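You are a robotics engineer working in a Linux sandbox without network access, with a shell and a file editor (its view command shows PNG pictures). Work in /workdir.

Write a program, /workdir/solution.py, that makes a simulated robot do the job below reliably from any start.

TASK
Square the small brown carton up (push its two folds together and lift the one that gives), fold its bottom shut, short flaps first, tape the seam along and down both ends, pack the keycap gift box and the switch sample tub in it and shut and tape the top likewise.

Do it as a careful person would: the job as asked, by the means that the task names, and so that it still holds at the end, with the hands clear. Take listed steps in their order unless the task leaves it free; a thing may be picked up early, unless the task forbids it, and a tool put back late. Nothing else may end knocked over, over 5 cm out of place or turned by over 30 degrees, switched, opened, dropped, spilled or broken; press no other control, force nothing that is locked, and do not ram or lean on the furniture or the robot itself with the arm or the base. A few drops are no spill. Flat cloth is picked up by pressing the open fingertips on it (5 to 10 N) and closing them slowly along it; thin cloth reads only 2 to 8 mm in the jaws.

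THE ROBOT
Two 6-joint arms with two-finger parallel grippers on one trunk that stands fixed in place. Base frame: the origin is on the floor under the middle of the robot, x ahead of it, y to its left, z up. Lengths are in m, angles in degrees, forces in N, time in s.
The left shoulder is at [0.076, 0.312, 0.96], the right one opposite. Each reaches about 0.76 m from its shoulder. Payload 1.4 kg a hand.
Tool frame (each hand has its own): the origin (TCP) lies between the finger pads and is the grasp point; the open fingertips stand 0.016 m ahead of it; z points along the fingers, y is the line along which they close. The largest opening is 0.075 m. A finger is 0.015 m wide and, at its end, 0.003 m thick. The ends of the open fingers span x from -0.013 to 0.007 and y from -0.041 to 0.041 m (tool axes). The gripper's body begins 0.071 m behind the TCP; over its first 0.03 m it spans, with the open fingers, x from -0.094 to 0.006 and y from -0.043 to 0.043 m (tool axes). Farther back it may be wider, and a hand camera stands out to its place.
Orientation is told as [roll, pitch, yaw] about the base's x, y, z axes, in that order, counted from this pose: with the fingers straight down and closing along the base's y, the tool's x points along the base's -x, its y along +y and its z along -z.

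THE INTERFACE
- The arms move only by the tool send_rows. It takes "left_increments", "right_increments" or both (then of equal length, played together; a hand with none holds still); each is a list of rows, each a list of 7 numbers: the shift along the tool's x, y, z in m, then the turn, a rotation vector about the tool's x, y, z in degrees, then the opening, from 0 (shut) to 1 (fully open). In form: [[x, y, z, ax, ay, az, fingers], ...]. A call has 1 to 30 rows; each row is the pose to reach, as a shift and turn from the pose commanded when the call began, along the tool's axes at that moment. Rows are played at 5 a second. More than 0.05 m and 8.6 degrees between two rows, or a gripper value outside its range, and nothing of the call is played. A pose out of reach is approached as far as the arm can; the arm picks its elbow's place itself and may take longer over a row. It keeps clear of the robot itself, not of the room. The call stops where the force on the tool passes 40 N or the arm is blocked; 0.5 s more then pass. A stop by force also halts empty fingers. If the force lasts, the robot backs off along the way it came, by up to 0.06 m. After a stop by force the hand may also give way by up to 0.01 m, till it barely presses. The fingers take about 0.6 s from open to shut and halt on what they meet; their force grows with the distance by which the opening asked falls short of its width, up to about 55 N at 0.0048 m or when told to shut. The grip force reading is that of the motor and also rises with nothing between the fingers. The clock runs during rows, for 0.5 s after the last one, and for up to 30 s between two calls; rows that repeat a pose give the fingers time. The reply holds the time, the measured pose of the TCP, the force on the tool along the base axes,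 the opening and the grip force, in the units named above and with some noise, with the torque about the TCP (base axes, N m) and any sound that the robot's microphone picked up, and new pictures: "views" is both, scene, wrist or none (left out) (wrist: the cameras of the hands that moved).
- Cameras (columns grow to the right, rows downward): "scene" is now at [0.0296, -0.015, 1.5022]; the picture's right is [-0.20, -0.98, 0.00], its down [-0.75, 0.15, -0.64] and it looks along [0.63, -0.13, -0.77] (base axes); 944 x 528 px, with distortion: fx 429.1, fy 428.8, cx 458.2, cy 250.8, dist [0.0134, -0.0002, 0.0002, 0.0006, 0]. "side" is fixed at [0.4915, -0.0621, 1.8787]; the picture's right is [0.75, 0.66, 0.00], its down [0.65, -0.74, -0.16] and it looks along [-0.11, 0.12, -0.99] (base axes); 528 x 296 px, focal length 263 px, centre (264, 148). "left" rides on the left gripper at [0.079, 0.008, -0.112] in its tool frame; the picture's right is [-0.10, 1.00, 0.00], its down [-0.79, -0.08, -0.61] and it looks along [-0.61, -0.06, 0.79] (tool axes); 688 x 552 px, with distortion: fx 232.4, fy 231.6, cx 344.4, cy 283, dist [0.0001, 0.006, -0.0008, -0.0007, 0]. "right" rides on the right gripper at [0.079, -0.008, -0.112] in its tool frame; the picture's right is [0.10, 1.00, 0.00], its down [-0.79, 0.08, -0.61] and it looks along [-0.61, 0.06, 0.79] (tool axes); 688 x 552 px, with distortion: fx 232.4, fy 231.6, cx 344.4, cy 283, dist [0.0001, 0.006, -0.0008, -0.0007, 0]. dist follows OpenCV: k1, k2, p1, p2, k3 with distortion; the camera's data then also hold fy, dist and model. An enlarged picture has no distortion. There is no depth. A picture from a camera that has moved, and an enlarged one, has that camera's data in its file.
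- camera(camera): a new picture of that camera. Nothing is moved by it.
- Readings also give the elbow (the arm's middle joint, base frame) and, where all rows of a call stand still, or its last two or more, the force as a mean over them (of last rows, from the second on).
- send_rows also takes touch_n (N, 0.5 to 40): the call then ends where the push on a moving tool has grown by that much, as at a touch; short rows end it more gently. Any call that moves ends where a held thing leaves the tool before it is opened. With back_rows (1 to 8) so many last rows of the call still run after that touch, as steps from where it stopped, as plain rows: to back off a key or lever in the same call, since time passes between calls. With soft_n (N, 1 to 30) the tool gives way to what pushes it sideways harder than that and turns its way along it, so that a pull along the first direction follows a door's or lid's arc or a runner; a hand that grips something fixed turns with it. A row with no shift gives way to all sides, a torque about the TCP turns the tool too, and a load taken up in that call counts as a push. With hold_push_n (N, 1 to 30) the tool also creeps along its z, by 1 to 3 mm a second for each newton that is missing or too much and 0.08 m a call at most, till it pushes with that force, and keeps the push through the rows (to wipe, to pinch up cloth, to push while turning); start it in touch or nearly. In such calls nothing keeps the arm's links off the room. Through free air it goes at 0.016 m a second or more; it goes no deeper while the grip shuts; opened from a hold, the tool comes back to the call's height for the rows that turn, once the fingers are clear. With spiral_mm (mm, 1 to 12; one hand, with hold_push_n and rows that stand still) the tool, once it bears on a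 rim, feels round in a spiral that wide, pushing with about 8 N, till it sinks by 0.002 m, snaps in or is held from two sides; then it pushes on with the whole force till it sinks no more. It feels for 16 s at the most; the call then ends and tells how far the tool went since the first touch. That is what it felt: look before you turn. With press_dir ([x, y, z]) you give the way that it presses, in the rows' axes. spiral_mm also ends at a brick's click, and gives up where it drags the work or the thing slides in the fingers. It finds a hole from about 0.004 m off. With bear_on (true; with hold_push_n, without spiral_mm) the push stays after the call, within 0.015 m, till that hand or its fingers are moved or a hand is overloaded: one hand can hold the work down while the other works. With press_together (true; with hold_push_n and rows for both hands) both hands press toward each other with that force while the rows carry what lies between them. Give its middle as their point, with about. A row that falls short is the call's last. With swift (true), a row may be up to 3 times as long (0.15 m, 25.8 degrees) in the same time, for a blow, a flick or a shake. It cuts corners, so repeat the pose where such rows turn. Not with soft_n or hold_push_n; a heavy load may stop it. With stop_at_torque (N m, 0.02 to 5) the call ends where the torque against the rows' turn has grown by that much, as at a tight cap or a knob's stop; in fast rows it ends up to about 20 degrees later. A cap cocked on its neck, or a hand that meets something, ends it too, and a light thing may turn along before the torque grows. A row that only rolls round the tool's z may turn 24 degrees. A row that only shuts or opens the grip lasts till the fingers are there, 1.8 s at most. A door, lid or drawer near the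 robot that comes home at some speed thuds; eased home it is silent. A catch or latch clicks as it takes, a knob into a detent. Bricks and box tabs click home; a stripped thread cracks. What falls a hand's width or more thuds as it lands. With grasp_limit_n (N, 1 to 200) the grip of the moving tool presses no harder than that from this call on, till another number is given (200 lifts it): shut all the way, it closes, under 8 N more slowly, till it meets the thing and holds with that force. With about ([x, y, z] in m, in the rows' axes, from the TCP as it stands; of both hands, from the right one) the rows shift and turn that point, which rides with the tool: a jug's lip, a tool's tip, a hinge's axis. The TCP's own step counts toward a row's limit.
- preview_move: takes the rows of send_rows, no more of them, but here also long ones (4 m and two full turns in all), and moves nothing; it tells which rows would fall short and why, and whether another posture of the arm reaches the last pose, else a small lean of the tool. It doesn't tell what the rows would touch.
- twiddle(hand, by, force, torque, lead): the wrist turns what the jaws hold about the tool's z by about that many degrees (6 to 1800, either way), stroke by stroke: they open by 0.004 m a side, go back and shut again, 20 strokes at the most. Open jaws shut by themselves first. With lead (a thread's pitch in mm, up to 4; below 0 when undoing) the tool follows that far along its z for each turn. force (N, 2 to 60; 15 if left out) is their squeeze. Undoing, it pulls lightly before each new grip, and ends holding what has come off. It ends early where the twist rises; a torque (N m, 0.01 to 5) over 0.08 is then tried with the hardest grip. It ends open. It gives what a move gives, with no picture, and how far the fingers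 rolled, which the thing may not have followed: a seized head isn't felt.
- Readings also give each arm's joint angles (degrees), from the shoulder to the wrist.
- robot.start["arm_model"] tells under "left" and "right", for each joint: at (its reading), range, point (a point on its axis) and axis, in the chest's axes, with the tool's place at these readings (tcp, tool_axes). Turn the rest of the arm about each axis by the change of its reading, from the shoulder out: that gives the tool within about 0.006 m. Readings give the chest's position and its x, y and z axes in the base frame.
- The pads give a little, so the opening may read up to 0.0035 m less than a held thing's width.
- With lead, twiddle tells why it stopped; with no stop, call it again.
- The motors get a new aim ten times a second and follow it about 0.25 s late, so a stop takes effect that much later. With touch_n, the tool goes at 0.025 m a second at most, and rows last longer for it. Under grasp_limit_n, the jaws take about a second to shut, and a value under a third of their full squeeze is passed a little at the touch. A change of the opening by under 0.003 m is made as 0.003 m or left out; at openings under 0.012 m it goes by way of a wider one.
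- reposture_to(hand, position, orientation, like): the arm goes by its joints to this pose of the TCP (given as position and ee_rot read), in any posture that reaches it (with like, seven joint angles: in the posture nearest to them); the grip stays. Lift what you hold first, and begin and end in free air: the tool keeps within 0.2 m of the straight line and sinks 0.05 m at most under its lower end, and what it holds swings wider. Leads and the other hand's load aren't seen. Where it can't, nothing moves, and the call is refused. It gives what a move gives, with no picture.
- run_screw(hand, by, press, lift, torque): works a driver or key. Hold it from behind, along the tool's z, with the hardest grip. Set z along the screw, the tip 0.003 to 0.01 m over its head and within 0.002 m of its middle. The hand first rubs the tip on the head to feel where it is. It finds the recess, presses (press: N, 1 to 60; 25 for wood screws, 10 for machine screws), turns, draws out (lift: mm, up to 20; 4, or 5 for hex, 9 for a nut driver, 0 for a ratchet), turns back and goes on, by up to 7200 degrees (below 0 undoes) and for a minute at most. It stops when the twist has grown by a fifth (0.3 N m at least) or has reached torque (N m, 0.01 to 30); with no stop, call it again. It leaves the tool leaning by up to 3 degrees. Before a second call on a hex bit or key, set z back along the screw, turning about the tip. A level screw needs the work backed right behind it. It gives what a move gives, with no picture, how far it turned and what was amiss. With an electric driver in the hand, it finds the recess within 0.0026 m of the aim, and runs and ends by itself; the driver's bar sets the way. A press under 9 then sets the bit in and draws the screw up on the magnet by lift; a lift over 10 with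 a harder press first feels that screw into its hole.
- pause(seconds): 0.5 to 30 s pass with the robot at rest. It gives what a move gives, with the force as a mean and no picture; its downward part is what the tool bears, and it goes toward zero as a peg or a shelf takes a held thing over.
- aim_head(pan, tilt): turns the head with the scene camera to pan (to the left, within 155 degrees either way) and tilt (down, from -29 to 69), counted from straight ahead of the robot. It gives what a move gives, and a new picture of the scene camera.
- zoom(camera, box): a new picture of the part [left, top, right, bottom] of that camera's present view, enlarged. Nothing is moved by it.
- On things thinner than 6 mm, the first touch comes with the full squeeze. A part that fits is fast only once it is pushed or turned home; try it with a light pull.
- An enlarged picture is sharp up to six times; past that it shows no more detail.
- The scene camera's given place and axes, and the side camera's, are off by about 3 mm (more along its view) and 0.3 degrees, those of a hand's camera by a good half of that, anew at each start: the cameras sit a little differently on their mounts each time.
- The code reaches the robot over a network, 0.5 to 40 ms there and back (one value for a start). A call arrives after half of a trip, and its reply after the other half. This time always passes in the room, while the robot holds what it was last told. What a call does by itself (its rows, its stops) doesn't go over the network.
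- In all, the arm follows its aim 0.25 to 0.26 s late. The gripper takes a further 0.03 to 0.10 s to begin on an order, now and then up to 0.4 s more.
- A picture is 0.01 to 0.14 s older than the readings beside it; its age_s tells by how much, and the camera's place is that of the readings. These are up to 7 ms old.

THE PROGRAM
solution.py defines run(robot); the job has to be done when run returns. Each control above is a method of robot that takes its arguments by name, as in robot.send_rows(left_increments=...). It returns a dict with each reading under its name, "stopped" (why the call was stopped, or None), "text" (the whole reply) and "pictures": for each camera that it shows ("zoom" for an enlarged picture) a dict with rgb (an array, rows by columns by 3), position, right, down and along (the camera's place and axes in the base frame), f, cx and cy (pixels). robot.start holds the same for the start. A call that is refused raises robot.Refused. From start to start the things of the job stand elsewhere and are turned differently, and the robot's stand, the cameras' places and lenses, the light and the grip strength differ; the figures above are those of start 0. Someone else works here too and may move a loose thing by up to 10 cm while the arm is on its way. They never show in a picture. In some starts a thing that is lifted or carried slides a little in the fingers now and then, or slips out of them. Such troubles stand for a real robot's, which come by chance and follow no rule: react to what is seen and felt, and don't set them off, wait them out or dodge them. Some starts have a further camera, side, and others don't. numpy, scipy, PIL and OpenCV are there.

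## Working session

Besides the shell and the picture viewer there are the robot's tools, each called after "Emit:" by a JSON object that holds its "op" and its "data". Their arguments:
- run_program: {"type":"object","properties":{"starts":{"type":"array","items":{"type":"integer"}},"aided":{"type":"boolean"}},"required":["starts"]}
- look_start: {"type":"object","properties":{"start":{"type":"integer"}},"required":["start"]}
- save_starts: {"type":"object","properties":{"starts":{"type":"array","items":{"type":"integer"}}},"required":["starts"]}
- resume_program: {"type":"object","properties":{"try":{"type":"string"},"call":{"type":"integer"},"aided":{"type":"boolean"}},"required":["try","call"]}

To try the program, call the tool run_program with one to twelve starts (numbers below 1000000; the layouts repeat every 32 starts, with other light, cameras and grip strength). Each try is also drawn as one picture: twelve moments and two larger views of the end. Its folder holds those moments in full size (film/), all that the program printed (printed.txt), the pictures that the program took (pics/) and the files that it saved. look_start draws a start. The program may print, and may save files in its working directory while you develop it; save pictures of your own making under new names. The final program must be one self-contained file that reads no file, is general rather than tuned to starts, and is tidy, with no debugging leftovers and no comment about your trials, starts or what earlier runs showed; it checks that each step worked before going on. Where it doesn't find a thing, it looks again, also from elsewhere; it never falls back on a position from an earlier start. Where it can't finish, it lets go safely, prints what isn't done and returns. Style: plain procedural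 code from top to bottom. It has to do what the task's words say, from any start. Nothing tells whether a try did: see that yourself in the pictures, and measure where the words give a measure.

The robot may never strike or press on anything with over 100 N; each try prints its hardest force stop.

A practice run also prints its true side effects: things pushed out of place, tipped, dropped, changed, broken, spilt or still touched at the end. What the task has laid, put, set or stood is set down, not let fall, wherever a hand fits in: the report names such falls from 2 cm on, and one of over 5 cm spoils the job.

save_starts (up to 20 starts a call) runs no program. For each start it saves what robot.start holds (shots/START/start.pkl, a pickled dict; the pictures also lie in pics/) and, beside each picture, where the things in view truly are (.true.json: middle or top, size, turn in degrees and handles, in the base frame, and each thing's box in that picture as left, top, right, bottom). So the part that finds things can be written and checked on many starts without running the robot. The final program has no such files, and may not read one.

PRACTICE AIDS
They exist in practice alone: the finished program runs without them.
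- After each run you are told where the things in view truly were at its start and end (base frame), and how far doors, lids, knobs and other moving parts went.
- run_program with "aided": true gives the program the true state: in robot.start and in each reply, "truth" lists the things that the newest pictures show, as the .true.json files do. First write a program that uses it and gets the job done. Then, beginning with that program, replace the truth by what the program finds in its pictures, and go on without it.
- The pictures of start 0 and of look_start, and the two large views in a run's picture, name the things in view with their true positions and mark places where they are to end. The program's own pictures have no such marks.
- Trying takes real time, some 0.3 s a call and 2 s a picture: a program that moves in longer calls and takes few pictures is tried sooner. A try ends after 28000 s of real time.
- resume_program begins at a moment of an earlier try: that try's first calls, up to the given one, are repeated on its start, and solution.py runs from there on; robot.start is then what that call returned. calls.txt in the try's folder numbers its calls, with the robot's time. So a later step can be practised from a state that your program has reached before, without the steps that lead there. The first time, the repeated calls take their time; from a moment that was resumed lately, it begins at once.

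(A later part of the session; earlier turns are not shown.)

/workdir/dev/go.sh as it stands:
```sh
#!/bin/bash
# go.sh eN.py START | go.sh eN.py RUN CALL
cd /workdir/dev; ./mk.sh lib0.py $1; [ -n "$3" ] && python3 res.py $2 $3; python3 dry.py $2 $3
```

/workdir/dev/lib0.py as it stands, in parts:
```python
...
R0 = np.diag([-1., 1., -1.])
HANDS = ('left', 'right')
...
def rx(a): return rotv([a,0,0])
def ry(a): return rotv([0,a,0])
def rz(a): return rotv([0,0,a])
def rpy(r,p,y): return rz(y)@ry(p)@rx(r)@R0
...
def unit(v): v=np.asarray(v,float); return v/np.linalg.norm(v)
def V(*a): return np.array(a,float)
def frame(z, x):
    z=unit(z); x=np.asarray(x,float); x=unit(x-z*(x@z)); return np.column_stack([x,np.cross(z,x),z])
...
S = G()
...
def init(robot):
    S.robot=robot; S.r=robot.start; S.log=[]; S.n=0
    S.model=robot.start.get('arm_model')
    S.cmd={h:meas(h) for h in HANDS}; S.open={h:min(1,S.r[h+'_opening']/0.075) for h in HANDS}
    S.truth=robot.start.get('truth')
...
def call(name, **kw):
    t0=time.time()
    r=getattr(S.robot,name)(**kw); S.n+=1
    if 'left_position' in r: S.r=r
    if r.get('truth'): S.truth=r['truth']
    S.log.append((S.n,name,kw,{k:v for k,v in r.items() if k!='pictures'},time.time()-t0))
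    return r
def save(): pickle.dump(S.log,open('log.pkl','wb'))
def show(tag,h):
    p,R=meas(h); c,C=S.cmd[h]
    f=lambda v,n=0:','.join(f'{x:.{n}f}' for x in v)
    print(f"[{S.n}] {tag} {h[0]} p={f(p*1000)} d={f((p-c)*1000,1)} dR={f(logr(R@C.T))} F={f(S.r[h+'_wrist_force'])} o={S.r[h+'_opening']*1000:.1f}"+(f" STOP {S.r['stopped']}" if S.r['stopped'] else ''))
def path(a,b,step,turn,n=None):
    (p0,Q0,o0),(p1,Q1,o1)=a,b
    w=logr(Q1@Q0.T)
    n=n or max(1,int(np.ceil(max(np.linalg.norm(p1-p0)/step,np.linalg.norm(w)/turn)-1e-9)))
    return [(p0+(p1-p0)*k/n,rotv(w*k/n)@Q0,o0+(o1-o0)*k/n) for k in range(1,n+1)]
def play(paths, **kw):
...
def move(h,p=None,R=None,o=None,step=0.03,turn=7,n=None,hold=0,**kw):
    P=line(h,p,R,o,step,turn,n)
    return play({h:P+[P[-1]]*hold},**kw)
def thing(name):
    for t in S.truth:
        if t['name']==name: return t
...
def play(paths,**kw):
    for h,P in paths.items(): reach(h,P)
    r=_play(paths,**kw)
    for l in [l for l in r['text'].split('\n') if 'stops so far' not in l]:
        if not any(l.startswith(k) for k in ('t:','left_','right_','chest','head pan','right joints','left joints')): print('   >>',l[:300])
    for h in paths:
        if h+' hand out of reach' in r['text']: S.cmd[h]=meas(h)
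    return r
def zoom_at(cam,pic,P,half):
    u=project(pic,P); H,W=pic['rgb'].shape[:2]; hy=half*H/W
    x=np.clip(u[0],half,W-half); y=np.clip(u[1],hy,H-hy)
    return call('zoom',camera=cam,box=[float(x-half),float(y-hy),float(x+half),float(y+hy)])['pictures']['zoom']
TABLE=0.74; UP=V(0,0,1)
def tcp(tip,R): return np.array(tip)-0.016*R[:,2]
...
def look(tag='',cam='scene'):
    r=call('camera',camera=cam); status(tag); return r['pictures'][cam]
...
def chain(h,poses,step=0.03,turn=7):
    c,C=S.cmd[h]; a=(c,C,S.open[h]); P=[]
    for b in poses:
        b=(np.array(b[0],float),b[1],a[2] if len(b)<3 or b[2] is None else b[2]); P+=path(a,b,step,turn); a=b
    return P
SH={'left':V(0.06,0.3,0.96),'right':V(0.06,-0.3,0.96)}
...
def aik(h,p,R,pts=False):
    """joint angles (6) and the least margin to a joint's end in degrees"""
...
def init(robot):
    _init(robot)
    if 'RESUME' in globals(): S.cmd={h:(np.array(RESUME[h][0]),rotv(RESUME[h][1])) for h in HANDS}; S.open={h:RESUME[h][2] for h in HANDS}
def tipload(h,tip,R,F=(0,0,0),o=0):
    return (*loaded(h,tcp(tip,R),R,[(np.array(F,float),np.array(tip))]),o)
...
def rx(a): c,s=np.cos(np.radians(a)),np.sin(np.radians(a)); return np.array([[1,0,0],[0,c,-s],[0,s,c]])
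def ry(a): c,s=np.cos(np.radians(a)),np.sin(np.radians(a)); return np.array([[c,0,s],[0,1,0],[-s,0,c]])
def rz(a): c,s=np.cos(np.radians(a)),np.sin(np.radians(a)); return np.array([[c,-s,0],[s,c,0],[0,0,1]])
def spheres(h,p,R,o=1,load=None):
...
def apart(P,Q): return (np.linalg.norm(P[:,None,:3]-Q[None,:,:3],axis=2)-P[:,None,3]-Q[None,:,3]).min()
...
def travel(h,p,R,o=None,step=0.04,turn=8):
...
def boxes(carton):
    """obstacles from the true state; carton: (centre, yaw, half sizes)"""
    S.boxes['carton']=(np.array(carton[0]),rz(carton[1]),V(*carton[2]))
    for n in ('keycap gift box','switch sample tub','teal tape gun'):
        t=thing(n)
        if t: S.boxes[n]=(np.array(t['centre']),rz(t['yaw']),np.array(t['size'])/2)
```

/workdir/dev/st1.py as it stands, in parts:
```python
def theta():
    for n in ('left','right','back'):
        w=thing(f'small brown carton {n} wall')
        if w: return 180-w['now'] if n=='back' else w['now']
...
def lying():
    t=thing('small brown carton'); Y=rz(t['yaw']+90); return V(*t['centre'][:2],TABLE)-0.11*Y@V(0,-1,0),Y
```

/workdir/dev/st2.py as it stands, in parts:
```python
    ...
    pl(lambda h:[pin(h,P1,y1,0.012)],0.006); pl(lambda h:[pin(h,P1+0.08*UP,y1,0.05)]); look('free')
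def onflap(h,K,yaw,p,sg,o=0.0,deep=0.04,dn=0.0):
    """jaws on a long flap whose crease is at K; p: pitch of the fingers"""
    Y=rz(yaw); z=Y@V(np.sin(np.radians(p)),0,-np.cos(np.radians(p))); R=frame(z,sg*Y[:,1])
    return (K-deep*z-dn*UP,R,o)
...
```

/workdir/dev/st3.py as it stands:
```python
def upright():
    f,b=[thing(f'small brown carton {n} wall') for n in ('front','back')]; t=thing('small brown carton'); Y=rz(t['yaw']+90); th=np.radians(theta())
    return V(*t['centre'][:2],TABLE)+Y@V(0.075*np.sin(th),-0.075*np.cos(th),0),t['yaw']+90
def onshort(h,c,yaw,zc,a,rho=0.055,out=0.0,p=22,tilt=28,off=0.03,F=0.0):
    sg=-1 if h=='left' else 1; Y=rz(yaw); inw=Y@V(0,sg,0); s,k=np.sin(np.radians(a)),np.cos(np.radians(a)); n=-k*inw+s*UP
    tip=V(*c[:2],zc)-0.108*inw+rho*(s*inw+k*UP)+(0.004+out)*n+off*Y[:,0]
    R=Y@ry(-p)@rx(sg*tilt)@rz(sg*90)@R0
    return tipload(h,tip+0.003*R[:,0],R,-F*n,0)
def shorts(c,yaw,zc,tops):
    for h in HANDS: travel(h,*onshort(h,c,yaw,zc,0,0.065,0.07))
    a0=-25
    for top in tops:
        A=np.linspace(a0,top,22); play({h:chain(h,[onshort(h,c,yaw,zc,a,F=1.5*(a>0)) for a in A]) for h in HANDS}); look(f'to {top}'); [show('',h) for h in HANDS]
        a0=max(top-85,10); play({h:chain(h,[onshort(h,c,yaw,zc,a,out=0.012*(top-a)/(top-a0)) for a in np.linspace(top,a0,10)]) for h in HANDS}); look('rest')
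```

```bash
cd /workdir; ls runs | tail -5; ls runs/041_start18 runs/041_start18/film runs/041_start18/pics | head -80; cat runs/041_start18/printed.txt | tail -40; cat runs/041_start18/calls.txt | tail -30 | cut -c1-200; cat dev/mont.py dev/dry.py dev/res.py
```

```text
037_start18
038_start18
039_start18
040_start18
041_start18
runs/041_start18:
calls.txt
film
film.png
log.pkl
pics
printed.txt
solution.py

runs/041_start18/film:
00_22s.png
01_38s.png
02_43s.png
03_74s.png
04_82s.png
05_89s.png
06_92s.png
07_98s.png
08_111s.png
09_116s.png
10_121s.png
11_122s.png

runs/041_start18/pics:
033_scene.json
033_scene.png
036_scene.json
036_scene.png
039_scene.json
039_scene.png
045_scene.json
045_scene.png
047_scene.json
047_scene.png
049_scene.json
049_scene.png
051_scene.json
051_scene.png
053_scene.json
053_scene.png
056_scene.json
056_scene.png
063_scene.json
063_scene.png
065_scene.json
065_scene.png
067_scene.json
067_scene.png
069_scene.json
069_scene.png
071_scene.json
071_scene.png
073_scene.json
073_scene.png
[2]  C=473,-74,742 y-92 t0 Ftf=0.7 Kw=45.0 Lw=135.0 Rw=135.0
[4] rest C=474,-72,742 y-92 t0 Ftf=0.7 Kw=87.4 Lw=92.6 Rw=92.6
('left', 1, 75, 28) 14.35
[9] at C=474,-72,742 y-92 t0 Ftf=0.7 Kw=87.4 Lw=92.6 Rw=92.6
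[10] grip l p=384,-82,910 d=-0.4,0.5,0.9 dR=0,-1,0 F=0,2,1 o=3.0
[11] grip C=471,-70,744 y-93 t3 Kbf=-10.3 Ftf=2.4 Kw=89.1 Lw=90.9 Rw=90.9
[13] up C=393,-73,819 y-93 t30 Ftf=1.3 Kw=89.7 Lw=90.3 Rw=90.3
[15] over C=322,-9,833 y-91 t45 Ftf=1.3 Kw=90.1 Lw=89.9 Rw=89.9
[17] down C=386,-13,863 y-91 t85 Kbf=27.6 Ftf=12.8 Kw=85.0 Lw=95.0 Rw=95.0
[17] down l p=509,-19,963 d=13.0,1.1,14.1 dR=1,-4,-0 F=-3,4,4 o=3.2
[20] free C=354,-8,866 y-90 t90 Kbf=10.1 Kw=87.9 Lw=92.1 Rw=92.1
   >> stopped in row 22 (right hand): the force on the tool passed its limit at 42 N (the readings are from after the stop); the commanded pose is now the measured one
[25] to 90 C=393,3,866 y-91 t90 Kbf=10.0 Lbf=2.6 Rbf=2.2 Ktf=5.1 Ftf=-4.3 Kw=92.2 Lw=87.8 Rw=87.8
[25]  l p=494,125,984 d=0.0,0.0,0.0 dR=0,0,0 F=-5,5,5 o=0.0 STOP stopped in row 22 (right hand): the force on the tool passed its limit at 42 N (the readings are from after the stop); the commanded pose is now the measured one
[25]  r p=492,-130,984 d=0.0,0.0,0.0 dR=0,0,0 F=-2,-4,3 o=0.0 STOP stopped in row 22 (right hand): the force on the tool passed its limit at 42 N (the readings are from after the stop); the commanded pose is now the measured one
   >> stopped in row 4 (right hand): the force on the tool passed its limit at 50 N (the readings are from after the stop); the commanded pose is now the measured one
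[27] rest C=400,7,866 y-91 t90 Kbf=10.0 Lbf=2.7 Rbf=2.1 Ktf=5.7 Ftf=-3.3 Kw=92.6 Lw=87.4 Rw=87.4
   >> stopped in row 16 (right hand): the force on the tool passed its limit at 48 N (the readings are from after the stop); the commanded pose is now the measured one
[29] to 115 C=375,16,866 y-99 t90 Kbf=10.0 Lbf=2.8 Rbf=1.9 Ktf=5.0 Ftf=-3.0 Kw=93.6 Lw=86.4 Rw=86.4
[29]  l p=494,120,985 d=0.0,0.0,0.0 dR=0,0,0 F=-3,4,0 o=0.0 STOP stopped in row 16 (right hand): the force on the tool passed its limit at 48 N (the readings are from after the stop); the commanded pose is now the measured one
[29]  r p=465,-139,969 d=0.0,0.0,0.0 dR=0,0,0 F=-3,-5,4 o=0.0 STOP stopped in row 16 (right hand): the force on the tool passed its limit at 48 N (the readings are from after the stop); the commanded pose is now the measured one
   >> stopped in row 4 (right hand): the force on the tool passed its limit at 56 N (the readings are from after the stop); the commanded pose is now the measured one
[31] rest C=379,28,866 y-100 t90 Kbf=9.9 Lbf=3.0 Rbf=1.6 Ktf=5.4 Ftf=-2.2 Ltf=1.2 Rtf=-1.2 Kw=95.5 Lw=84.5 Rw=84.5
   >> stopped in row 13 (right hand): the force on the tool passed its limit at 42 N (the readings are from after the stop); the commanded pose is now the measured one
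[33] to 135 C=354,39,866 y-103 t90 Kbf=9.8 Lbf=3.2 Rbf=1.3 Ktf=6.0 Ftf=-3.1 Ltf=1.2 Rtf=-1.2 Kw=97.6 Lw=82.4 Rw=82.4
[33]  l p=499,118,987 d=0.0,0.0,0.0 dR=0,0,0 F=-3,4,2 o=0.0 STOP stopped in row 13 (right hand): the force on the tool passed its limit at 42 N (the readings are from after the stop); the commanded pose is now the measured one
[33]  r p=448,-140,954 d=0.0,0.0,0.0 dR=0,0,0 F=-3,-5,2 o=0.0 STOP stopped in row 13 (right hand): the force on the tool passed its limit at 42 N (the readings are from after the stop); the commanded pose is now the measured one
   >> stopped in row 3 (right hand): the force on the tool passed its limit at 48 N (the readings are from after the stop); the commanded pose is now the measured one
[35] rest C=368,48,866 y-104 t90 Kbf=9.8 Lbf=1.7 Rbf=0.9 Ktf=5.7 Ftf=-3.2 Ltf=1.2 Rtf=-1.2 Kw=99.8 Lw=80.2 Rw=80.2
29 77.5 s send_rows
30 81.9 s send_rows
31 83.6 s send_rows
32 83.6 s camera
33 88.5 s send_rows
34 88.6 s camera
35 90.6 s send_rows
36 90.7 s camera
37 92.0 s send_rows
38 92.1 s camera
39 95.8 s send_rows
40 95.8 s camera
41 97.2 s send_rows
42 98.1 s send_rows
43 98.2 s camera
44 100.1 s send_rows
45 103.6 s send_rows
46 106.6 s send_rows
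47 111.3 s send_rows
48 111.4 s camera
49 112.7 s send_rows
50 112.7 s camera
51 116.4 s send_rows
52 116.5 s camera
53 117.7 s send_rows
54 117.8 s camera
55 120.8 s send_rows
56 120.8 s camera
57 121.8 s send_rows
58 121.9 s camera
import sys,glob,os
from PIL import Image, ImageDraw
# usage: mont.py run|last cols width pattern...
run=sys.argv[1]
d=sorted(glob.glob('/workdir/runs/*'),key=lambda s:int(os.path.basename(s).split('_')[0]))
n=run.split('_'); d=d[-1] if run=='last' else [x for x in d if int(os.path.basename(x).split('_')[0])==int(n[0]) and (len(n)==1 or x.endswith('start'+n[1]))][0]
cols=int(sys.argv[2]); w=int(sys.argv[3]); fs=[]
for p in sys.argv[4:]:
    fs+=sorted(glob.glob(d+'/'+(p if '/' in p else 'pics/'+p+'*.png')))
ims=[Image.open(f).convert('RGB') for f in fs]
ims=[i.resize((w,int(i.height*w/i.width)),Image.LANCZOS) for i in ims]
rows=[ims[i:i+cols] for i in range(0,len(ims),cols)]
W=Image.new('RGB',(w*cols,sum(max(i.height for i in r) for r in rows))); y=0; k=0
for r in rows:
    for j,i in enumerate(r):
        D=ImageDraw.Draw(i); D.rectangle([0,0,90,12],fill=(0,0,0)); D.text((2,0),os.path.basename(fs[k])[:-4],fill=(255,255,0)); k+=1
        W.paste(i,(j*w,y))
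    y+=max(i.height for i in r)
W.save('/workdir/tmp/m.jpg',quality=88); print(d,len(fs),W.size)
"""Kinematic dry run of solution.py: dry.py START  or  dry.py RUN CALL (state from that run's log)"""
import sys,runpy,json,copy,io,contextlib
from off import *
class Refused(Exception): pass
class Fake:
    Refused=Refused
    def __init__(s,st): s.start=st; s.r=dict(st); s.n=0; s.pose={h:(np.array(st[h+'_position']),rpy(*st[h+'_ee_rot'])) for h in HANDS}; s.t=0; s.trace=[]
    def rep(s):
        s.n+=1; r=dict(s.r); r['text']='t: 0'; r['t']=round(s.t,1)
        for h in HANDS:
            r[h+'_position']=list(s.pose[h][0]); r[h+'_ee_rot']=list(to_rpy(s.pose[h][1])); q=aik(h,*s.pose[h])[0]; r[h+'_joint angles']=list(np.insert(q,2,0))
        r['pictures']=dict(s.start['pictures']); r['pictures']['zoom']=r['pictures']['scene']; return r
    def send_rows(s,**k):
        for h in HANDS:
            rows=k.get(h+'_increments')
            if rows is None: continue
            assert 1<=len(rows)<=30
            p,R=s.pose[h]; a=np.zeros(3); A=np.eye(3); f=3 if k.get('swift') else 1
            for w in rows:
                b=np.array(w[:3]); B=rotv(w[3:6])
                if np.linalg.norm(b-a)>0.05*f or np.linalg.norm(logr(B@A.T))>8.6*f: raise Refused('step too long')
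                a,A=b,B; s.trace.append((h,p+R@a,R@A,w[6]))
            s.pose[h]=(p+R@a,R@A); s.r[h+'_opening']=w[6]*0.075; n=len(rows)
        s.t+=n*0.2+0.5
        return s.rep()
    def reposture_to(s,hand,position,orientation,**k): s.pose[hand]=(np.array(position),rpy(*orientation)); return s.rep()
    def __getattr__(s,n): return lambda **k: s.rep()
if len(sys.argv)==2:
    n=sys.argv[1]; st=pickle.load(open(f'/workdir/shots/{n}/start.pkl','rb')); T={}
    for f in glob.glob(f'/workdir/shots/{n}/pics/*.true.json'):
        for t in json.load(open(f))['things']: T[t['name']]=t
    st['truth']=list(T.values())
else:
    from res import state
    st,cmd=state(sys.argv[1],int(sys.argv[2]))
os.chdir('/workdir/tmp'); f=Fake(st); buf=io.StringIO()
try:
    with contextlib.redirect_stdout(buf): runpy.run_path('/workdir/solution.py')['run'](f)
    print('dry ok',f.n,'calls',round(f.t),'s; margins',{h:round(min([aik(*t[:3])[1] for t in f.trace if t[0]==h] or [99])) for h in HANDS})
except Exception as e:
    import traceback; print('\n'.join(buf.getvalue().split('\n')[-4:])); print(''.join(l for l in traceback.format_exc().splitlines(True) if 'solution' in l),repr(e)); sys.exit(1)
"""res.py RUN CALL: append the commanded state at that call to solution.py (follows resumed runs back)"""
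import sys
from off import *
def fulllog(run):
    d=rundir(run); L=pickle.load(open(d+'/log.pkl','rb')); src=open(d+'/solution.py').read()
    import re; m=re.search(r'^#FROM (\S+) (\d+)',src,re.M)
    if m: L=fulllog(m.group(1))[:int(m.group(2))]+L
    return L
def state(run,call):
    s=int(rundir(run).split('start')[-1]); st=pickle.load(open(f'/workdir/shots/{s%32}/start.pkl','rb'))
    cmd={h:[np.array(st[h+'_position']),rpy(*st[h+'_ee_rot']),1] for h in HANDS}
    for n,name,kw,r,dt in fulllog(run)[:call]:
        st.update(r)
        if name!='send_rows': continue
        for h in HANDS:
            w=kw.get(h+'_increments')
            if not w: continue
            p,R,o=cmd[h]; cmd[h]=[p+R@w[-1][:3],R@rotv(w[-1][3:6]),w[-1][6]]
            if r['stopped'] or h+' hand out of reach' in r['text']: cmd[h][:2]=np.array(r[h+'_position']),rpy(*r[h+'_ee_rot'])
    return st,cmd
if __name__=='__main__':
    st,cmd=state(sys.argv[1],int(sys.argv[2]))
    open('/workdir/solution.py','a').write(f"\n#FROM {sys.argv[1]} {sys.argv[2]}\nRESUME={ {h:(c[0].tolist(),logr(c[1]).tolist(),c[2]) for h,c in cmd.items()} }\n")
```

View /workdir/tmp/m.jpg

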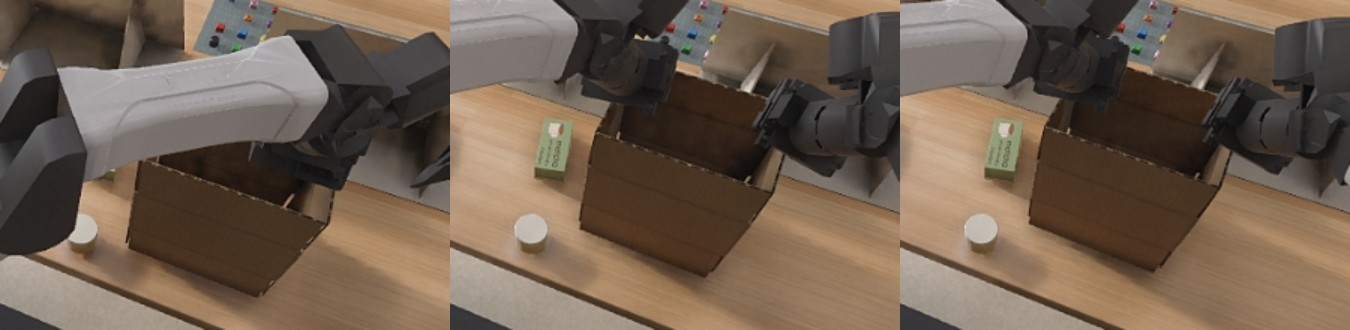

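```bash
cd /workdir/dev; cp st2.py st2old.py; python3 - <<'E'
s=open('st2.py').read()
s=s[:s.index('def onflap')]+'''def onflap(K,M,b,beta,sg,o=0.0,deep=0.04,back=0.0):
    """jaws on the long flap whose crease is at K; M: the carton's axes; b: how far the flap is bent outward"""
    Fm=M@ry(b); z=Fm@V(0,-np.sin(np.radians(beta)),-np.cos(np.radians(beta)))
    return (K+deep*Fm[:,2]-back*z,frame(z,sg*np.cross(Fm[:,0],z)),o)
def standup(K0,y0,c1,y1,tall=0.176,bend=18):
    K1=c1+rz(y1)@V(0.075,0,tall); M0=rz(y0)@ry(-90); M1=rz(y1)
    def plan(h,sg,beta,b0):
        g=lambda back,dz:onflap(K0+dz*UP,M0,b0,beta,sg,0.8,back=back)
        A=[g(0.08,0.02),g(0.06,-0.008),g(0,0.002)]; B=[]
        for k in np.linspace(0,1,9):
            M=rz(y0+(y1-y0)*k)@ry(np.interp(k,[0,1],[-90+b0,0])); K=K0+(K1-K0)*k-0.03*np.sin(np.pi*k)*V(1,0,0)
            low=min((M@V(x,0,z))[2] for x in (0,-0.15) for z in (-tall,0.075))
            B.append(onflap(V(K[0],K[1],TABLE+0.025-low),M,0,beta,sg))
        C=[onflap(K1-0.002*UP,M1,0,beta,sg),onflap(K1-0.002*UP,M1,bend,beta,sg)]
        return A,B,C
    opts=[(h,sg,beta,b0) for h in HANDS for sg in (-1,1) for beta in (-40,-30,-20,0,20,30,40) for b0 in (10,18,26)]
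    score=lambda o:min(12,min(aik(o[0],*w[:2])[1] for part in plan(*o) for w in part))-0.05*(abs(o[2])+o[3])
    o=max(opts,key=score); h=o[0]; A,B,C=plan(*o); print(o,score(o))
    travel(h,*A[0]); play({h:chain(h,A[1:],0.02)}); look('at')
    move(h,o=0,grasp_limit_n=20); show('grip',h); look('grip')
    play({h:chain(h,B,0.02)}); look('over')
    play({h:chain(h,C[:1],0.008)}); look('down'); show('down',h)
    play({h:chain(h,C[1:],0.008,4)}); look('bent'); show('down',h)
    p,R,_=onflap(K1,M1,3,o[2],o[1]); play({h:chain(h,[(*C[1][:2],0.5),(p,R,0.8),(p+0.07*UP-0.02*R[:,2],R,0.8)])}); look('free')
'''
open('st2.py','w').write(s)
E
cat > e7.py <<'E'
def run(robot):
    init(robot)
    try:
        look(); A,Y=lying(); ex=Y@V(0,-1,0); th=np.radians(min(92,theta())); K=A+(0.11+0.15*np.cos(th))*ex+(0.005+0.15*np.sin(th))*UP-0.0505*Y[:,0]
        play({'right':chain('right',[(S.cmd['right'][0]+0.06*UP+0.05*ex,S.cmd['right'][1])])})
        yaw=thing('small brown carton')['yaw']+90; boxes((A+0.125*ex+0.075*UP,yaw,(0.127,0.127,0.08))); travel('right',V(0.3,-0.4,1.0),rpy(0,-15,0))
        standup(K,yaw,V(0.45,-0.02,TABLE),45)
        c,yaw=upright() if 'Fake' not in str(type(robot)) else (V(0.45,0,0.74),45); boxes((c+0.125*UP,yaw,(0.08,0.115,0.127))); print(c,yaw)
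    finally:
        save()
E
./go.sh "st1.py st2.py st3.py e7.py" 41_18 27
cat > /tmp/t.py <<'E'
import sys; sys.path.insert(0,'/workdir/dev')
from lib0 import *
exec(open('/workdir/dev/st3.py').read())
c=V(0.45,0,0.74)
for h in HANDS:
  for name,Rf in [('a',lambda p,t,r,sg,Y:Y@ry(-p)@rx(sg*t)@rz(r)@R0)]:
    pass
for h in HANDS:
    sg=-1 if h=='left' else 1; Y=rz(45); inw=Y@V(0,sg,0)
    for a in (-20,45,90,135):
        s,k=np.sin(np.radians(a)),np.cos(np.radians(a)); tip=c+0.176*UP-0.108*inw+0.055*(s*inw+k*UP)
        rad=unit((tip-SH[h])*V(1,1,0)); A=rz(np.degrees(np.arctan2(rad[1],rad[0])))
        ok=[p for p in range(-40,90,5) if aik(h,tcp(tip,A@ry(-p)@R0),A@ry(-p)@R0)[1]>3]
        print(h,a,tip,np.degrees(np.arctan2(rad[1],rad[0])).round(),ok[0],ok[-1])
E
python3 /tmp/t.py
```

```text
[15] bent C=474,-72,742 y-92 t0 Ftf=0.7 Kw=87.4 Lw=92.6 Rw=92.6
[15] down l p=513,43,953 d=0.9,1.5,1.3 dR=-0,-0,-0 F=-1,-1,0 o=0.0
UNREACH left 6 7 [0.4981 0.0422 1.0432] [ -3. -30. -43.] [ 28.  52.  16.  84.  79. -13.]

    with contextlib.redirect_stdout(buf): runpy.run_path('/workdir/solution.py')['run'](f)
  File "/workdir/solution.py", line 404, in run
  File "/workdir/solution.py", line 383, in standup
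  File "/workdir/solution.py", line 122, in play
  File "/workdir/solution.py", line 173, in reach
 RuntimeError('unreachable')
left -20 [0.3603 0.0897 0.9677] -35.0 5 85
left 45 [0.4011 0.0489 0.9549] -36.0 10 85
left 90 [0.4125 0.0375 0.916 ] -37.0 5 85
left 135 [0.4011 0.0489 0.8771] -36.0 0 80
right -20 [ 0.5397 -0.0897  0.9677] 24.0 25 85
right 45 [ 0.4989 -0.0489  0.9549] 30.0 20 85
right 90 [ 0.4875 -0.0375  0.916 ] 32.0 15 85
right 135 [ 0.4989 -0.0489  0.8771] 30.0 15 85
```

```bash
cd /workdir/dev; python3 - <<'E'
s=open('st2.py').read()
s=s.replace("C=[onflap(K1-0.002*UP,M1,0,beta,sg),onflap(K1-0.002*UP,M1,bend,beta,sg)]","C=[onflap(K1-0.002*UP,M1,0,beta,sg),onflap(K1-0.002*UP,M1,bend,beta,sg),onflap(K1,M1,3,beta,sg,0.8),onflap(K1,M1,3,beta,sg,0.8,back=0.075)]")
s=s.replace("play({h:chain(h,C[1:],0.008,4)})","play({h:chain(h,C[1:2],0.008,4)})")
s=s[:s.index("    p,R,_=onflap(K1,M1,3")]+"    play({h:chain(h,[(*C[1][:2],0.5)]+C[2:])}); look('free')\n"
open('st2.py','w').write(s)
s=open('st3.py').read()
s=s[:s.index('def onshort')]+'''def onshort(h,c,yaw,zc,a,rho=0.055,out=0.0,F=0.0):
    sg=-1 if h=='left' else 1; Y=rz(yaw); inw=Y@V(0,sg,0); s,k=np.sin(np.radians(a)),np.cos(np.radians(a)); n=-k*inw+s*UP
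    R=Y@rz(-90)@ry(-np.interp(a,[0,90],[32,20]))@R0 if h=='left' else Y@rx(np.interp(a,[0,90],[18,10]))@ry(-np.interp(a,[0,90],[36,26]))@R0
    tip=V(*c[:2],zc)-0.108*inw+rho*(s*inw+k*UP)+(0.002+out+0.01*abs(R[:,0]@n)+0.002*abs(R[:,1]@n))*n+(0.015*Y[:,0] if h=='right' else 0)
    return tipload(h,tip+0.003*R[:,0],R,-F*n,0)
def shorts(c,yaw,zc,tops):
    for h in HANDS: travel(h,*onshort(h,c,yaw,zc,0,0.06,0.04))
    a0=-15
    for top,hold in tops:
        A=np.linspace(a0,top,22); r=play({h:chain(h,[onshort(h,c,yaw,zc,a,F=1.5*(a>0)) for a in A]) for h in HANDS}); look(f'to {top}'); [show('',h) for h in HANDS]
        if r['stopped']: raise RuntimeError('stopped')
        if hold: call('pause',seconds=hold); look('held')
        a0=max(top-85,10); play({h:chain(h,[onshort(h,c,yaw,zc,a,out=0.012*(top-a)/(top-a0)) for a in np.linspace(top,a0,10)]) for h in HANDS}); look('rest')
'''
open('st3.py','w').write(s)
s=open('e7.py').read()
s=s.replace("print(c,yaw)\n","print(c,yaw)\n        shorts(c,yaw,TABLE+0.176,((90,0),(115,0),(135,0),(135,10)))\n")
open('e7.py','w').write(s)
E
./go.sh "st1.py st2.py st3.py e7.py" 41_18 27
```

```text
[17] free C=474,-72,742 y-92 t0 Ftf=0.7 Kw=87.4 Lw=92.6 Rw=92.6
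[0.45 0.   0.74] 45
UNREACH right 11 12 [ 0.5621 -0.1092  0.9859] [ 22. -34.  32.] [ 13.  61.  16.  78.  58. -19.]

    with contextlib.redirect_stdout(buf): runpy.run_path('/workdir/solution.py')['run'](f)
  File "/workdir/solution.py", line 408, in run
  File "/workdir/solution.py", line 393, in shorts
  File "/workdir/solution.py", line 279, in travel
  File "/workdir/solution.py", line 122, in play
  File "/workdir/solution.py", line 173, in reach
 RuntimeError('unreachable')
```

```bash
cd /workdir/dev; sed -i 's/ry(-np.interp(a,\[0,90\],\[36,26\]))/ry(-np.interp(a,[0,90],[44,30]))/; s/onshort(h,c,yaw,zc,0,0.06,0.04)/onshort(h,c,yaw,zc,0,0.06,0.03)/' st3.py; ./go.sh "st1.py st2.py st3.py e7.py" 41_18 27
```

```text
dry ok 37 calls 56 s; margins {'left': 11, 'right': 21}
```

Emit:
{"op": "resume_program", "data": {"try": "041_start18", "call": 27, "aided": true}}

```text
start 18: the program ran to its end; ended at 148 s after 37 calls; force stops 0; side effects: none; picture: runs/042_start18/film.png
truly, at the start (base frame, m): small brown carton middle [0.476, -0.118, 0.742], turned -89.0 degrees; keycap gift box middle [0.51, 0.196, 0.758], turned -162.0 degrees; small brown carton inside top [0.431, -0.119, 0.818], turned -89.0 degrees; switch sample tub middle [0.338, 0.175, 0.761], turned 173.0 degrees; small brown carton front bottom flap middle [0.387, -0.119, 0.742], turned to 0.0 degrees (shut 90.0, open 0.0); small brown carton left bottom flap middle [0.39, -0.084, 0.748], turned to 0.0 degrees (shut 90.0, open 0.0); small brown carton back bottom flap middle [0.389, -0.269, 0.751], turned to 0.0 degrees (shut 90.0, open 0.0); small brown carton left wall middle [0.475, -0.083, 0.748], turned to 2.0 degrees (shut 90.0, open 0.0); small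 brown carton back wall middle [0.478, -0.268, 0.751], turned to 178.0 degrees (shut 90.0, open 0.0); small brown carton left top flap middle [0.56, -0.082, 0.748], turned to 0.0 degrees (shut 90.0, open 0.0); small brown carton front top flap middle [0.565, -0.117, 0.742], turned to 0.0 degrees (shut 90.0, open 0.0); small brown carton back top flap middle [0.567, -0.267, 0.751], turned to 0.0 degrees (shut 90.0, open 0.0); folded green t-shirt middle [0.436, 0.514, 0.77], turned -89.0 degrees; folded green t-shirt middle [0.433, 0.505, 0.75], turned -91.0 degrees; macro pad leaflet middle [0.721, -0.2, 0.873], turned 90.0 degrees; teal tape gun middle [0.554, -0.506, 0.769], turned 3.0 degrees
truly, at the end (base frame, m): small brown carton middle [0.404, -0.066, 0.866], turned -43.0 degrees; keycap gift box middle [0.51, 0.204, 0.758], turned -167.0 degrees; small brown carton inside top [0.457, -0.01, 0.911], turned -43.0 degrees; switch sample tub middle [0.338, 0.175, 0.761], turned 173.0 degrees; small brown carton left bottom flap middle [0.403, 0.04, 0.924], turned to 74.2 degrees (shut 90.0, open 0.0); small brown carton right bottom flap middle [0.513, -0.062, 0.923], turned to 74.7 degrees (shut 90.0, open 0.0); small brown carton front bottom flap middle [0.404, -0.065, 0.955], turned to 1.0 degrees (shut 90.0, open 0.0); small brown carton left wall middle [0.377, 0.066, 0.866], turned to 88.4 degrees (shut 90.0, open 0.0); small brown carton right wall middle [0.539, -0.088, 0.866], turned to 88.4 degrees (shut 90.0, open 0.0); small brown carton back bottom flap middle [0.513, 0.043, 0.955], turned to -0.9 degrees (shut 90.0, open 0.0); small brown carton back wall middle [0.512, 0.043, 0.866], turned to 91.6 degrees (shut 90.0, open 0.0); small brown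 carton left top flap middle [0.377, 0.066, 0.782], turned to -0.0 degrees (shut 90.0, open 0.0); small brown carton right top flap middle [0.539, -0.089, 0.782], turned to -0.0 degrees (shut 90.0, open 0.0); small brown carton front top flap middle [0.404, -0.066, 0.778], turned to -0.1 degrees (shut 90.0, open 0.0); small brown carton back top flap middle [0.512, 0.042, 0.778], turned to 1.6 degrees (shut 90.0, open 0.0); macro pad leaflet middle [0.721, -0.2, 0.873], turned 90.0 degrees
truly, parts that move: small brown carton front bottom flap turns from 90 (shut) to 0 (open) degrees: 0 at the start, 0 to 1 on the way, 1 at the end; small brown carton left bottom flap turns from 90 (shut) to 0 (open) degrees: 0 at the start, 0 to 124.5 on the way, 74.2 at the end; small brown carton back bottom flap turns from 90 (shut) to 0 (open) degrees: 0 at the start, -9.8 to 1 on the way, -0.9 at the end; small brown carton left wall turns from 90 (shut) to 0 (open) degrees: 2 at the start, 2 to 135 on the way, 88.4 at the end; small brown carton back wall turns from 90 (shut) to 0 (open) degrees: 178 at the start, 45 to 178 on the way, 91.6 at the end; small brown carton left top flap turns from 90 (shut) to 0 (open) degrees: 0 at the start, 0 to 0 on the way, -0 at the end; small brown carton front top flap turns from 90 (shut) to 0 (open) degrees: 0 at the start, -0.1 to 2.5 on the way, -0.1 at the end; small brown carton back top flap turns from 90 (shut) to 0 (open) degrees: 0 at the start, -3.1 to 1.6 on the way, 1.6 at the end
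[1]  C=474,-72,742 y-92 t0 Ftf=0.7 Kw=87.4 Lw=92.6 Rw=92.6
('left', 1, 30, 10) 9.975989777504026
[7] at C=474,-72,742 y-92 t0 Ftf=0.7 Kw=87.4 Lw=92.6 Rw=92.6
[8] grip l p=386,-64,905 d=1.8,0.0,0.8 dR=0,-0,-0 F=-0,-2,1 o=3.0
[9] grip C=468,-69,745 y-93 t3 Kbf=-5.9 Ftf=2.5 Kw=89.4 Lw=90.6 Rw=90.6
[11] over C=399,-73,879 y-45 t87 Kbf=-1.7 Ftf=1.3 Kw=89.8 Lw=90.2 Rw=90.2
[13] down C=396,-75,866 y-45 t90 Kbf=1.0 Ftf=1.4 Kw=89.9 Lw=90.1 Rw=90.1
[13] down l p=504,35,960 d=1.4,1.7,5.8 dR=0,-0,0 F=1,-0,10 o=3.0
[15] bent C=400,-76,879 y-45 t95 Kbf=-9.8 Ktf=-3.1 Ftf=1.4 Kw=90.0 Lw=90.0 Rw=90.0
[15] down l p=517,44,958 d=5.6,2.0,5.8 dR=0,-2,0 F=-5,3,3 o=3.2
[17] free C=405,-71,866 y-44 t90 Kbf=-0.9 Ftf=1.4 Kw=90.1 Lw=89.9 Rw=89.9
[ 0.4572 -0.0171  0.74  ] 46.0
[21] to 90 C=404,-69,866 y-44 t90 Kbf=-0.9 Lbf=83.6 Rbf=83.6 Ktf=1.1 Kw=90.2 Lw=89.8 Rw=89.8
[21]  l p=406,32,935 d=-5.2,4.7,2.0 dR=1,1,0 F=-5,5,3 o=0.2
[21]  r p=508,-54,938 d=9.9,0.4,5.7 dR=1,-3,-0 F=-4,-5,3 o=0.0
[23] rest C=404,-69,866 y-44 t90 Kbf=-0.9 Lbf=41.5 Rbf=41.1 Ktf=1.1 Kw=90.2 Lw=89.8 Rw=89.8
[25] to 115 C=403,-68,866 y-44 t90 Kbf=-0.9 Lbf=105.4 Rbf=111.8 Ktf=1.2 Kw=90.8 Lw=89.2 Rw=89.2
[25]  l p=414,25,916 d=6.6,-5.2,4.0 dR=-2,-2,-0 F=3,-3,4 o=0.2
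[25]  r p=502,-55,913 d=0.3,1.7,4.1 dR=0,-0,0 F=-1,-1,3 o=0.0
[27] rest C=403,-67,866 y-44 t90 Kbf=-0.9 Lbf=53.3 Rbf=56.8 Ktf=1.2 Kw=90.9 Lw=89.1 Rw=89.1
[29] to 135 C=404,-67,866 y-44 t90 Kbf=-0.9 Lbf=124.5 Rbf=123.4 Ktf=1.5 Kw=91.2 Lw=88.8 Rw=88.8
[29]  l p=410,31,899 d=8.8,-5.7,3.3 dR=-2,-2,0 F=5,-4,3 o=0.2
[29]  r p=506,-58,899 d=-4.8,5.8,7.0 dR=2,1,0 F=0,3,8 o=0.0
[31] rest C=404,-66,866 y-44 t90 Kbf=-0.9 Fbf=0.7 Lbf=63.8 Rbf=65.0 Ktf=1.5 Kw=91.4 Lw=88.6 Rw=88.6
[33] to 135 C=404,-66,866 y-43 t90 Kbf=-0.9 Fbf=1.0 Lbf=123.9 Rbf=123.9 Ktf=1.6 Kw=91.6 Lw=88.4 Rw=88.4
[33]  l p=409,31,900 d=8.1,-5.6,4.1 dR=-2,-2,0 F=3,-4,3 o=0.2
[33]  r p=505,-58,898 d=-5.3,5.8,6.6 dR=2,1,0 F=-4,1,6 o=0.0
[35] held C=404,-66,866 y-43 t90 Kbf=-0.9 Fbf=1.0 Lbf=124.0 Rbf=124.4 Ktf=1.6 Kw=91.6 Lw=88.4 Rw=88.4
[37] rest C=404,-66,866 y-43 t90 Kbf=-0.9 Fbf=1.0 Lbf=74.2 Rbf=74.7 Ktf=1.6 Kw=91.6 Lw=88.4 Rw=88.4
```

```bash
cd /workdir/dev
cat > st3.py <<'E'
def upright():
    t=thing('small brown carton'); Y=rz(t['yaw']+90); th=np.radians(theta())
    return V(*t['centre'][:2],TABLE)+Y@V(0.075*np.sin(th),-0.075*np.cos(th),0),t['yaw']+90
def onfold(h,H,inw,style,a,rho,out=0.0,F=0.0):
    """shut fingertips on the outside of a flap (hinge H, folding toward inw) that stands at angle a"""
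    lean,side,edge=style; al=np.cross(UP,inw); s,k=np.sin(np.radians(a)),np.cos(np.radians(a)); n=-k*inw+s*UP; g=np.interp(a,[0,90],[1,0.7])
    z=unit(-UP+np.tan(np.radians(lean*g))*inw+np.tan(np.radians(side*g))*al); R=frame(z,-inw if edge==0 else edge*np.cross(z,inw))
    tip=H+rho*(s*inw+k*UP)+(0.002+out+0.01*abs(R[:,0]@n)+0.002*abs(R[:,1]@n))*n
    return tipload(h,tip+0.003*R[:,0],R,-F*n,0)
def foldstyle(h,H,inw,top,rho):
    opts=[(l,s,e) for l in (18,26,34,42) for s in range(-50,51,10) for e in (-1,0,1) if e or abs(s)<=20 and l>20]
    def score(o):
        m=min(aik(h,*onfold(h,H,inw,o,a,r,out)[:2])[1] for a,r,out in ((0,0.06,0.03),(45,rho,0.012),(top,rho,0)))
        return min(m,10)-0.08*np.hypot(o[0]-(26 if o[2]==0 else 18),o[1])
    o=max(opts,key=score); print(h,o,score(o)); return o
def fold(H,inw,tops,rho=(0.055,0.055)):
    st={h:foldstyle(h,H[h],inw[h],tops[0][0],rho[1]) for h in HANDS}
    on=lambda h,a,**k:onfold(h,H[h],inw[h],st[h],a,np.interp(a,[30,90],rho),**k)
    for h in HANDS: travel(h,*onfold(h,H[h],inw[h],st[h],0,0.06,0.03))
    a0=-12
    for top,hold in tops:
        print('apart',apart(*[spheres(h,*on(h,top)) for h in HANDS]))
        for A in np.array_split(np.linspace(a0,top,24),2):
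            r=play({h:chain(h,[on(h,a,F=2*(a>0)) for a in A]) for h in HANDS}); look(f'to {A[-1]:.0f}'); [show('',h) for h in HANDS]
            if r['stopped']: raise RuntimeError('stopped')
        if hold: call('pause',seconds=hold); look('held')
        a0=30; play({h:chain(h,[on(h,a,out=0.015*(top-a)/(top-a0)) for a in np.linspace(top,a0,10)]) for h in HANDS}); look('rest')
def shorts(c,yaw,zc,tops):
    Y=rz(yaw); c=V(*c[:2],zc); fold({'left':c+0.108*Y[:,1],'right':c-0.108*Y[:,1]},{'left':-Y[:,1],'right':Y[:,1]},tops)
def longs(c,yaw,zc,tops):
    Y=rz(yaw); c=V(*c[:2],zc+0.0035); fold({'left':c+0.073*Y[:,0]+0.015*Y[:,1],'right':c-0.073*Y[:,0]-0.015*Y[:,1]},{'left':-Y[:,0],'right':Y[:,0]},tops,(0.055,0.042))
def holder(c,yaw,zc,s,up=0.0,N=0.0,p=35,o=1.0):
    Y=rz(yaw); R=Y@rz(-90)@ry(-p)@R0
    return tipload('left',V(*c[:2],zc+0.005+up)+s*Y[:,1]-0.007*R[:,0],R,-N*UP,o)
E
cat > e7.py <<'E'
def run(robot):
    init(robot)
    try:
        look(); c,yaw=upright(); boxes((c+0.125*UP,yaw,(0.08,0.115,0.127))); print(c,yaw); zc=TABLE+0.176
        play({h:chain(h,[(S.cmd[h][0]-0.05*S.cmd[h][1][:,2],S.cmd[h][1])]) for h in HANDS})
        travel('right',V(0.3,-0.35,1.02),rpy(0,-15,0))
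        longs(c,yaw,zc,((90,0),))
        c,yaw=upright(); boxes((c+0.115*UP,yaw,(0.075,0.11,0.115)))
        play({h:chain(h,[(S.cmd[h][0]-0.04*S.cmd[h][1][:,2],S.cmd[h][1])]) for h in HANDS})
        travel('right',V(0.3,-0.35,1.02),rpy(0,-15,0))
        travel('left',*holder(c,yaw,zc,0.07,0.065)); look('over')
        move('left',*holder(c,yaw,zc,0.07,0.0,5),step=0.006); look('held'); show('','left')
        move('left',*holder(c,yaw,zc,0.07,0.0,12),step=0.006); pic=look('held'); show('','left'); zoom_at('scene',pic,c+0.176*UP,110); look('','left')
    finally:
        save()
E
tail -3 ../runs/042_start18/calls.txt; ./go.sh "st1.py st2.py st3.py e7.py" 42_18 64
```

```text
62 145.5 s camera
63 148.1 s send_rows
64 148.1 s camera
dry ok 21 calls 24 s; margins {'left': 8, 'right': 13}
```

Emit:
{"op": "resume_program", "data": {"try": "042_start18", "call": 64, "aided": true}}

```text
start 18: the program ran to its end; ended at 174 s after 21 calls; force stops 0; side effects: parcel carton left bottom is still touched; picture: runs/043_start18/film.png
truly, at the start (base frame, m): small brown carton middle [0.476, -0.118, 0.742], turned -89.0 degrees; keycap gift box middle [0.51, 0.196, 0.758], turned -162.0 degrees; small brown carton inside top [0.431, -0.119, 0.818], turned -89.0 degrees; switch sample tub middle [0.338, 0.175, 0.761], turned 173.0 degrees; small brown carton front bottom flap middle [0.387, -0.119, 0.742], turned to 0.0 degrees (shut 90.0, open 0.0); small brown carton left bottom flap middle [0.39, -0.084, 0.748], turned to 0.0 degrees (shut 90.0, open 0.0); small brown carton back bottom flap middle [0.389, -0.269, 0.751], turned to 0.0 degrees (shut 90.0, open 0.0); small brown carton left wall middle [0.475, -0.083, 0.748], turned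 to 2.0 degrees (shut 90.0, open 0.0); small brown carton back wall middle [0.478, -0.268, 0.751], turned to 178.0 degrees (shut 90.0, open 0.0); small brown carton left top flap middle [0.56, -0.082, 0.748], turned to 0.0 degrees (shut 90.0, open 0.0); small brown carton front top flap middle [0.565, -0.117, 0.742], turned to 0.0 degrees (shut 90.0, open 0.0); small brown carton back top flap middle [0.567, -0.267, 0.751], turned to 0.0 degrees (shut 90.0, open 0.0); folded green t-shirt middle [0.436, 0.514, 0.77], turned -89.0 degrees; folded green t-shirt middle [0.433, 0.505, 0.75], turned -91.0 degrees; macro pad leaflet middle [0.721, -0.2, 0.873], turned 90.0 degrees; teal tape gun middle [0.554, -0.506, 0.769], turned 3.0 degrees
truly, at the end (base frame, m): small brown carton middle [0.388, -0.049, 0.866], turned -27.0 degrees; keycap gift box middle [0.51, 0.204, 0.758], turned -167.0 degrees; small brown carton inside top [0.423, 0.019, 0.911], turned -27.0 degrees; switch sample tub middle [0.338, 0.175, 0.761], turned 173.0 degrees; small brown carton left bottom flap middle [0.358, 0.05, 0.903], turned to 106.0 degrees (shut 90.0, open 0.0); small brown carton left wall middle [0.326, 0.068, 0.866], turned to 87.6 degrees (shut 90.0, open 0.0); small brown carton front bottom flap middle [0.389, -0.049, 0.955], turned to 1.0 degrees (shut 90.0, open 0.0); small brown carton back bottom flap middle [0.463, 0.084, 0.955], turned to 1.0 degrees (shut 90.0, open 0.0); small brown carton back wall middle [0.463, 0.085, 0.866], turned to 92.4 degrees (shut 90.0, open 0.0); small brown carton right bottom flap middle [0.493, -0.015, 0.924], turned to 74.1 degrees (shut 90.0, open 0.0); small brown carton left top flap middle [0.326, 0.068, 0.782], turned to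 0.0 degrees (shut 90.0, open 0.0); small brown carton front top flap middle [0.389, -0.049, 0.778], turned to 1.1 degrees (shut 90.0, open 0.0); small brown carton back top flap middle [0.463, 0.085, 0.778], turned to 0.4 degrees (shut 90.0, open 0.0); small brown carton right wall middle [0.525, -0.033, 0.866], turned to 87.6 degrees (shut 90.0, open 0.0); small brown carton right top flap middle [0.525, -0.033, 0.782], turned to -0.0 degrees (shut 90.0, open 0.0); teal tape gun middle [0.554, -0.506, 0.769], turned 3.0 degrees
truly, parts that move: small brown carton front bottom flap turns from 90 (shut) to 0 (open) degrees: 0 at the start, 0 to 11.2 on the way, 1 at the end; small brown carton left bottom flap turns from 90 (shut) to 0 (open) degrees: 0 at the start, 0 to 124.5 on the way, 106 at the end; small brown carton back bottom flap turns from 90 (shut) to 0 (open) degrees: 0 at the start, -9.8 to 11.2 on the way, 1 at the end; small brown carton left wall turns from 90 (shut) to 0 (open) degrees: 2 at the start, 2 to 135 on the way, 87.6 at the end; small brown carton back wall turns from 90 (shut) to 0 (open) degrees: 178 at the start, 45 to 178 on the way, 92.4 at the end; small brown carton left top flap turns from 90 (shut) to 0 (open) degrees: 0 at the start, 0 to 0 on the way, 0 at the end; small brown carton front top flap turns from 90 (shut) to 0 (open) degrees: 0 at the start, -0.1 to 2.5 on the way, 1.1 at the end; small brown carton back top flap turns from 90 (shut) to 0 (open) degrees: 0 at the start, -3.1 to 1.6 on the way, 0.4 at the end
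[1]  C=404,-66,866 y-43 t90 Kbf=-0.9 Fbf=1.0 Lbf=74.2 Rbf=74.7 Ktf=1.6 Kw=91.6 Lw=88.4 Rw=88.4
[ 0.4567 -0.0126  0.74  ] 47.0
left (18, 30, 1) 7.6
right (18, 0, -1) 10.0
apart 0.024904030413035197
[7] to 37 C=408,-70,866 y-42 t90 Kbf=10.4 Fbf=10.3 Lbf=74.7 Rbf=74.9 Ktf=1.2 Kw=90.1 Lw=89.9 Rw=89.9
[7]  l p=487,56,979 d=20.9,18.1,1.8 dR=4,-6,1 F=-0,11,3 o=0.0
[7]  r p=415,-71,975 d=-23.6,-18.5,-5.2 dR=-4,5,1 F=-7,-8,4 o=0.0
[9] to 90 C=407,-72,866 y-42 t90 Kbf=11.2 Fbf=11.2 Lbf=75.2 Rbf=75.3 Ftf=2.2 Kw=90.1 Lw=89.9 Rw=89.9
[9]  l p=495,54,950 d=33.8,23.6,14.6 dR=4,-9,1 F=9,15,22 o=0.0
[9]  r p=404,-72,942 d=-36.6,-23.8,7.5 dR=-4,7,3 F=-5,-12,19 o=0.0
[11] rest C=414,-79,906 y-35 t91 Kbf=5.8 Fbf=3.9 Lbf=74.2 Rbf=74.7 Ftf=1.4 Kw=90.8 Lw=89.2 Rw=89.2
[15] over C=404,-58,866 y-24 t90 Kbf=1.0 Fbf=1.1 Lbf=73.6 Rbf=74.1 Ftf=1.1 Kw=92.4 Lw=87.6 Rw=87.6
[17] held C=404,-58,866 y-24 t90 Kbf=1.0 Fbf=1.0 Lbf=90.8 Rbf=74.1 Ftf=1.1 Kw=92.4 Lw=87.6 Rw=87.6
[17]  l p=390,31,930 d=3.5,-2.4,2.8 dR=-1,-1,0 F=1,-1,2 o=75.0
[19] held C=388,-49,866 y-27 t90 Kbf=1.0 Fbf=1.0 Lbf=106.0 Rbf=74.1 Ftf=1.1 Kw=92.4 Lw=87.6 Rw=87.6
[19]  l p=374,42,916 d=4.8,-4.7,3.3 dR=-1,-1,0 F=3,-3,2 o=75.0
[21]  C=388,-49,866 y-27 t90 Kbf=1.0 Fbf=1.0 Lbf=106.0 Rbf=74.1 Ftf=1.1 Kw=92.4 Lw=87.6 Rw=87.6
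```

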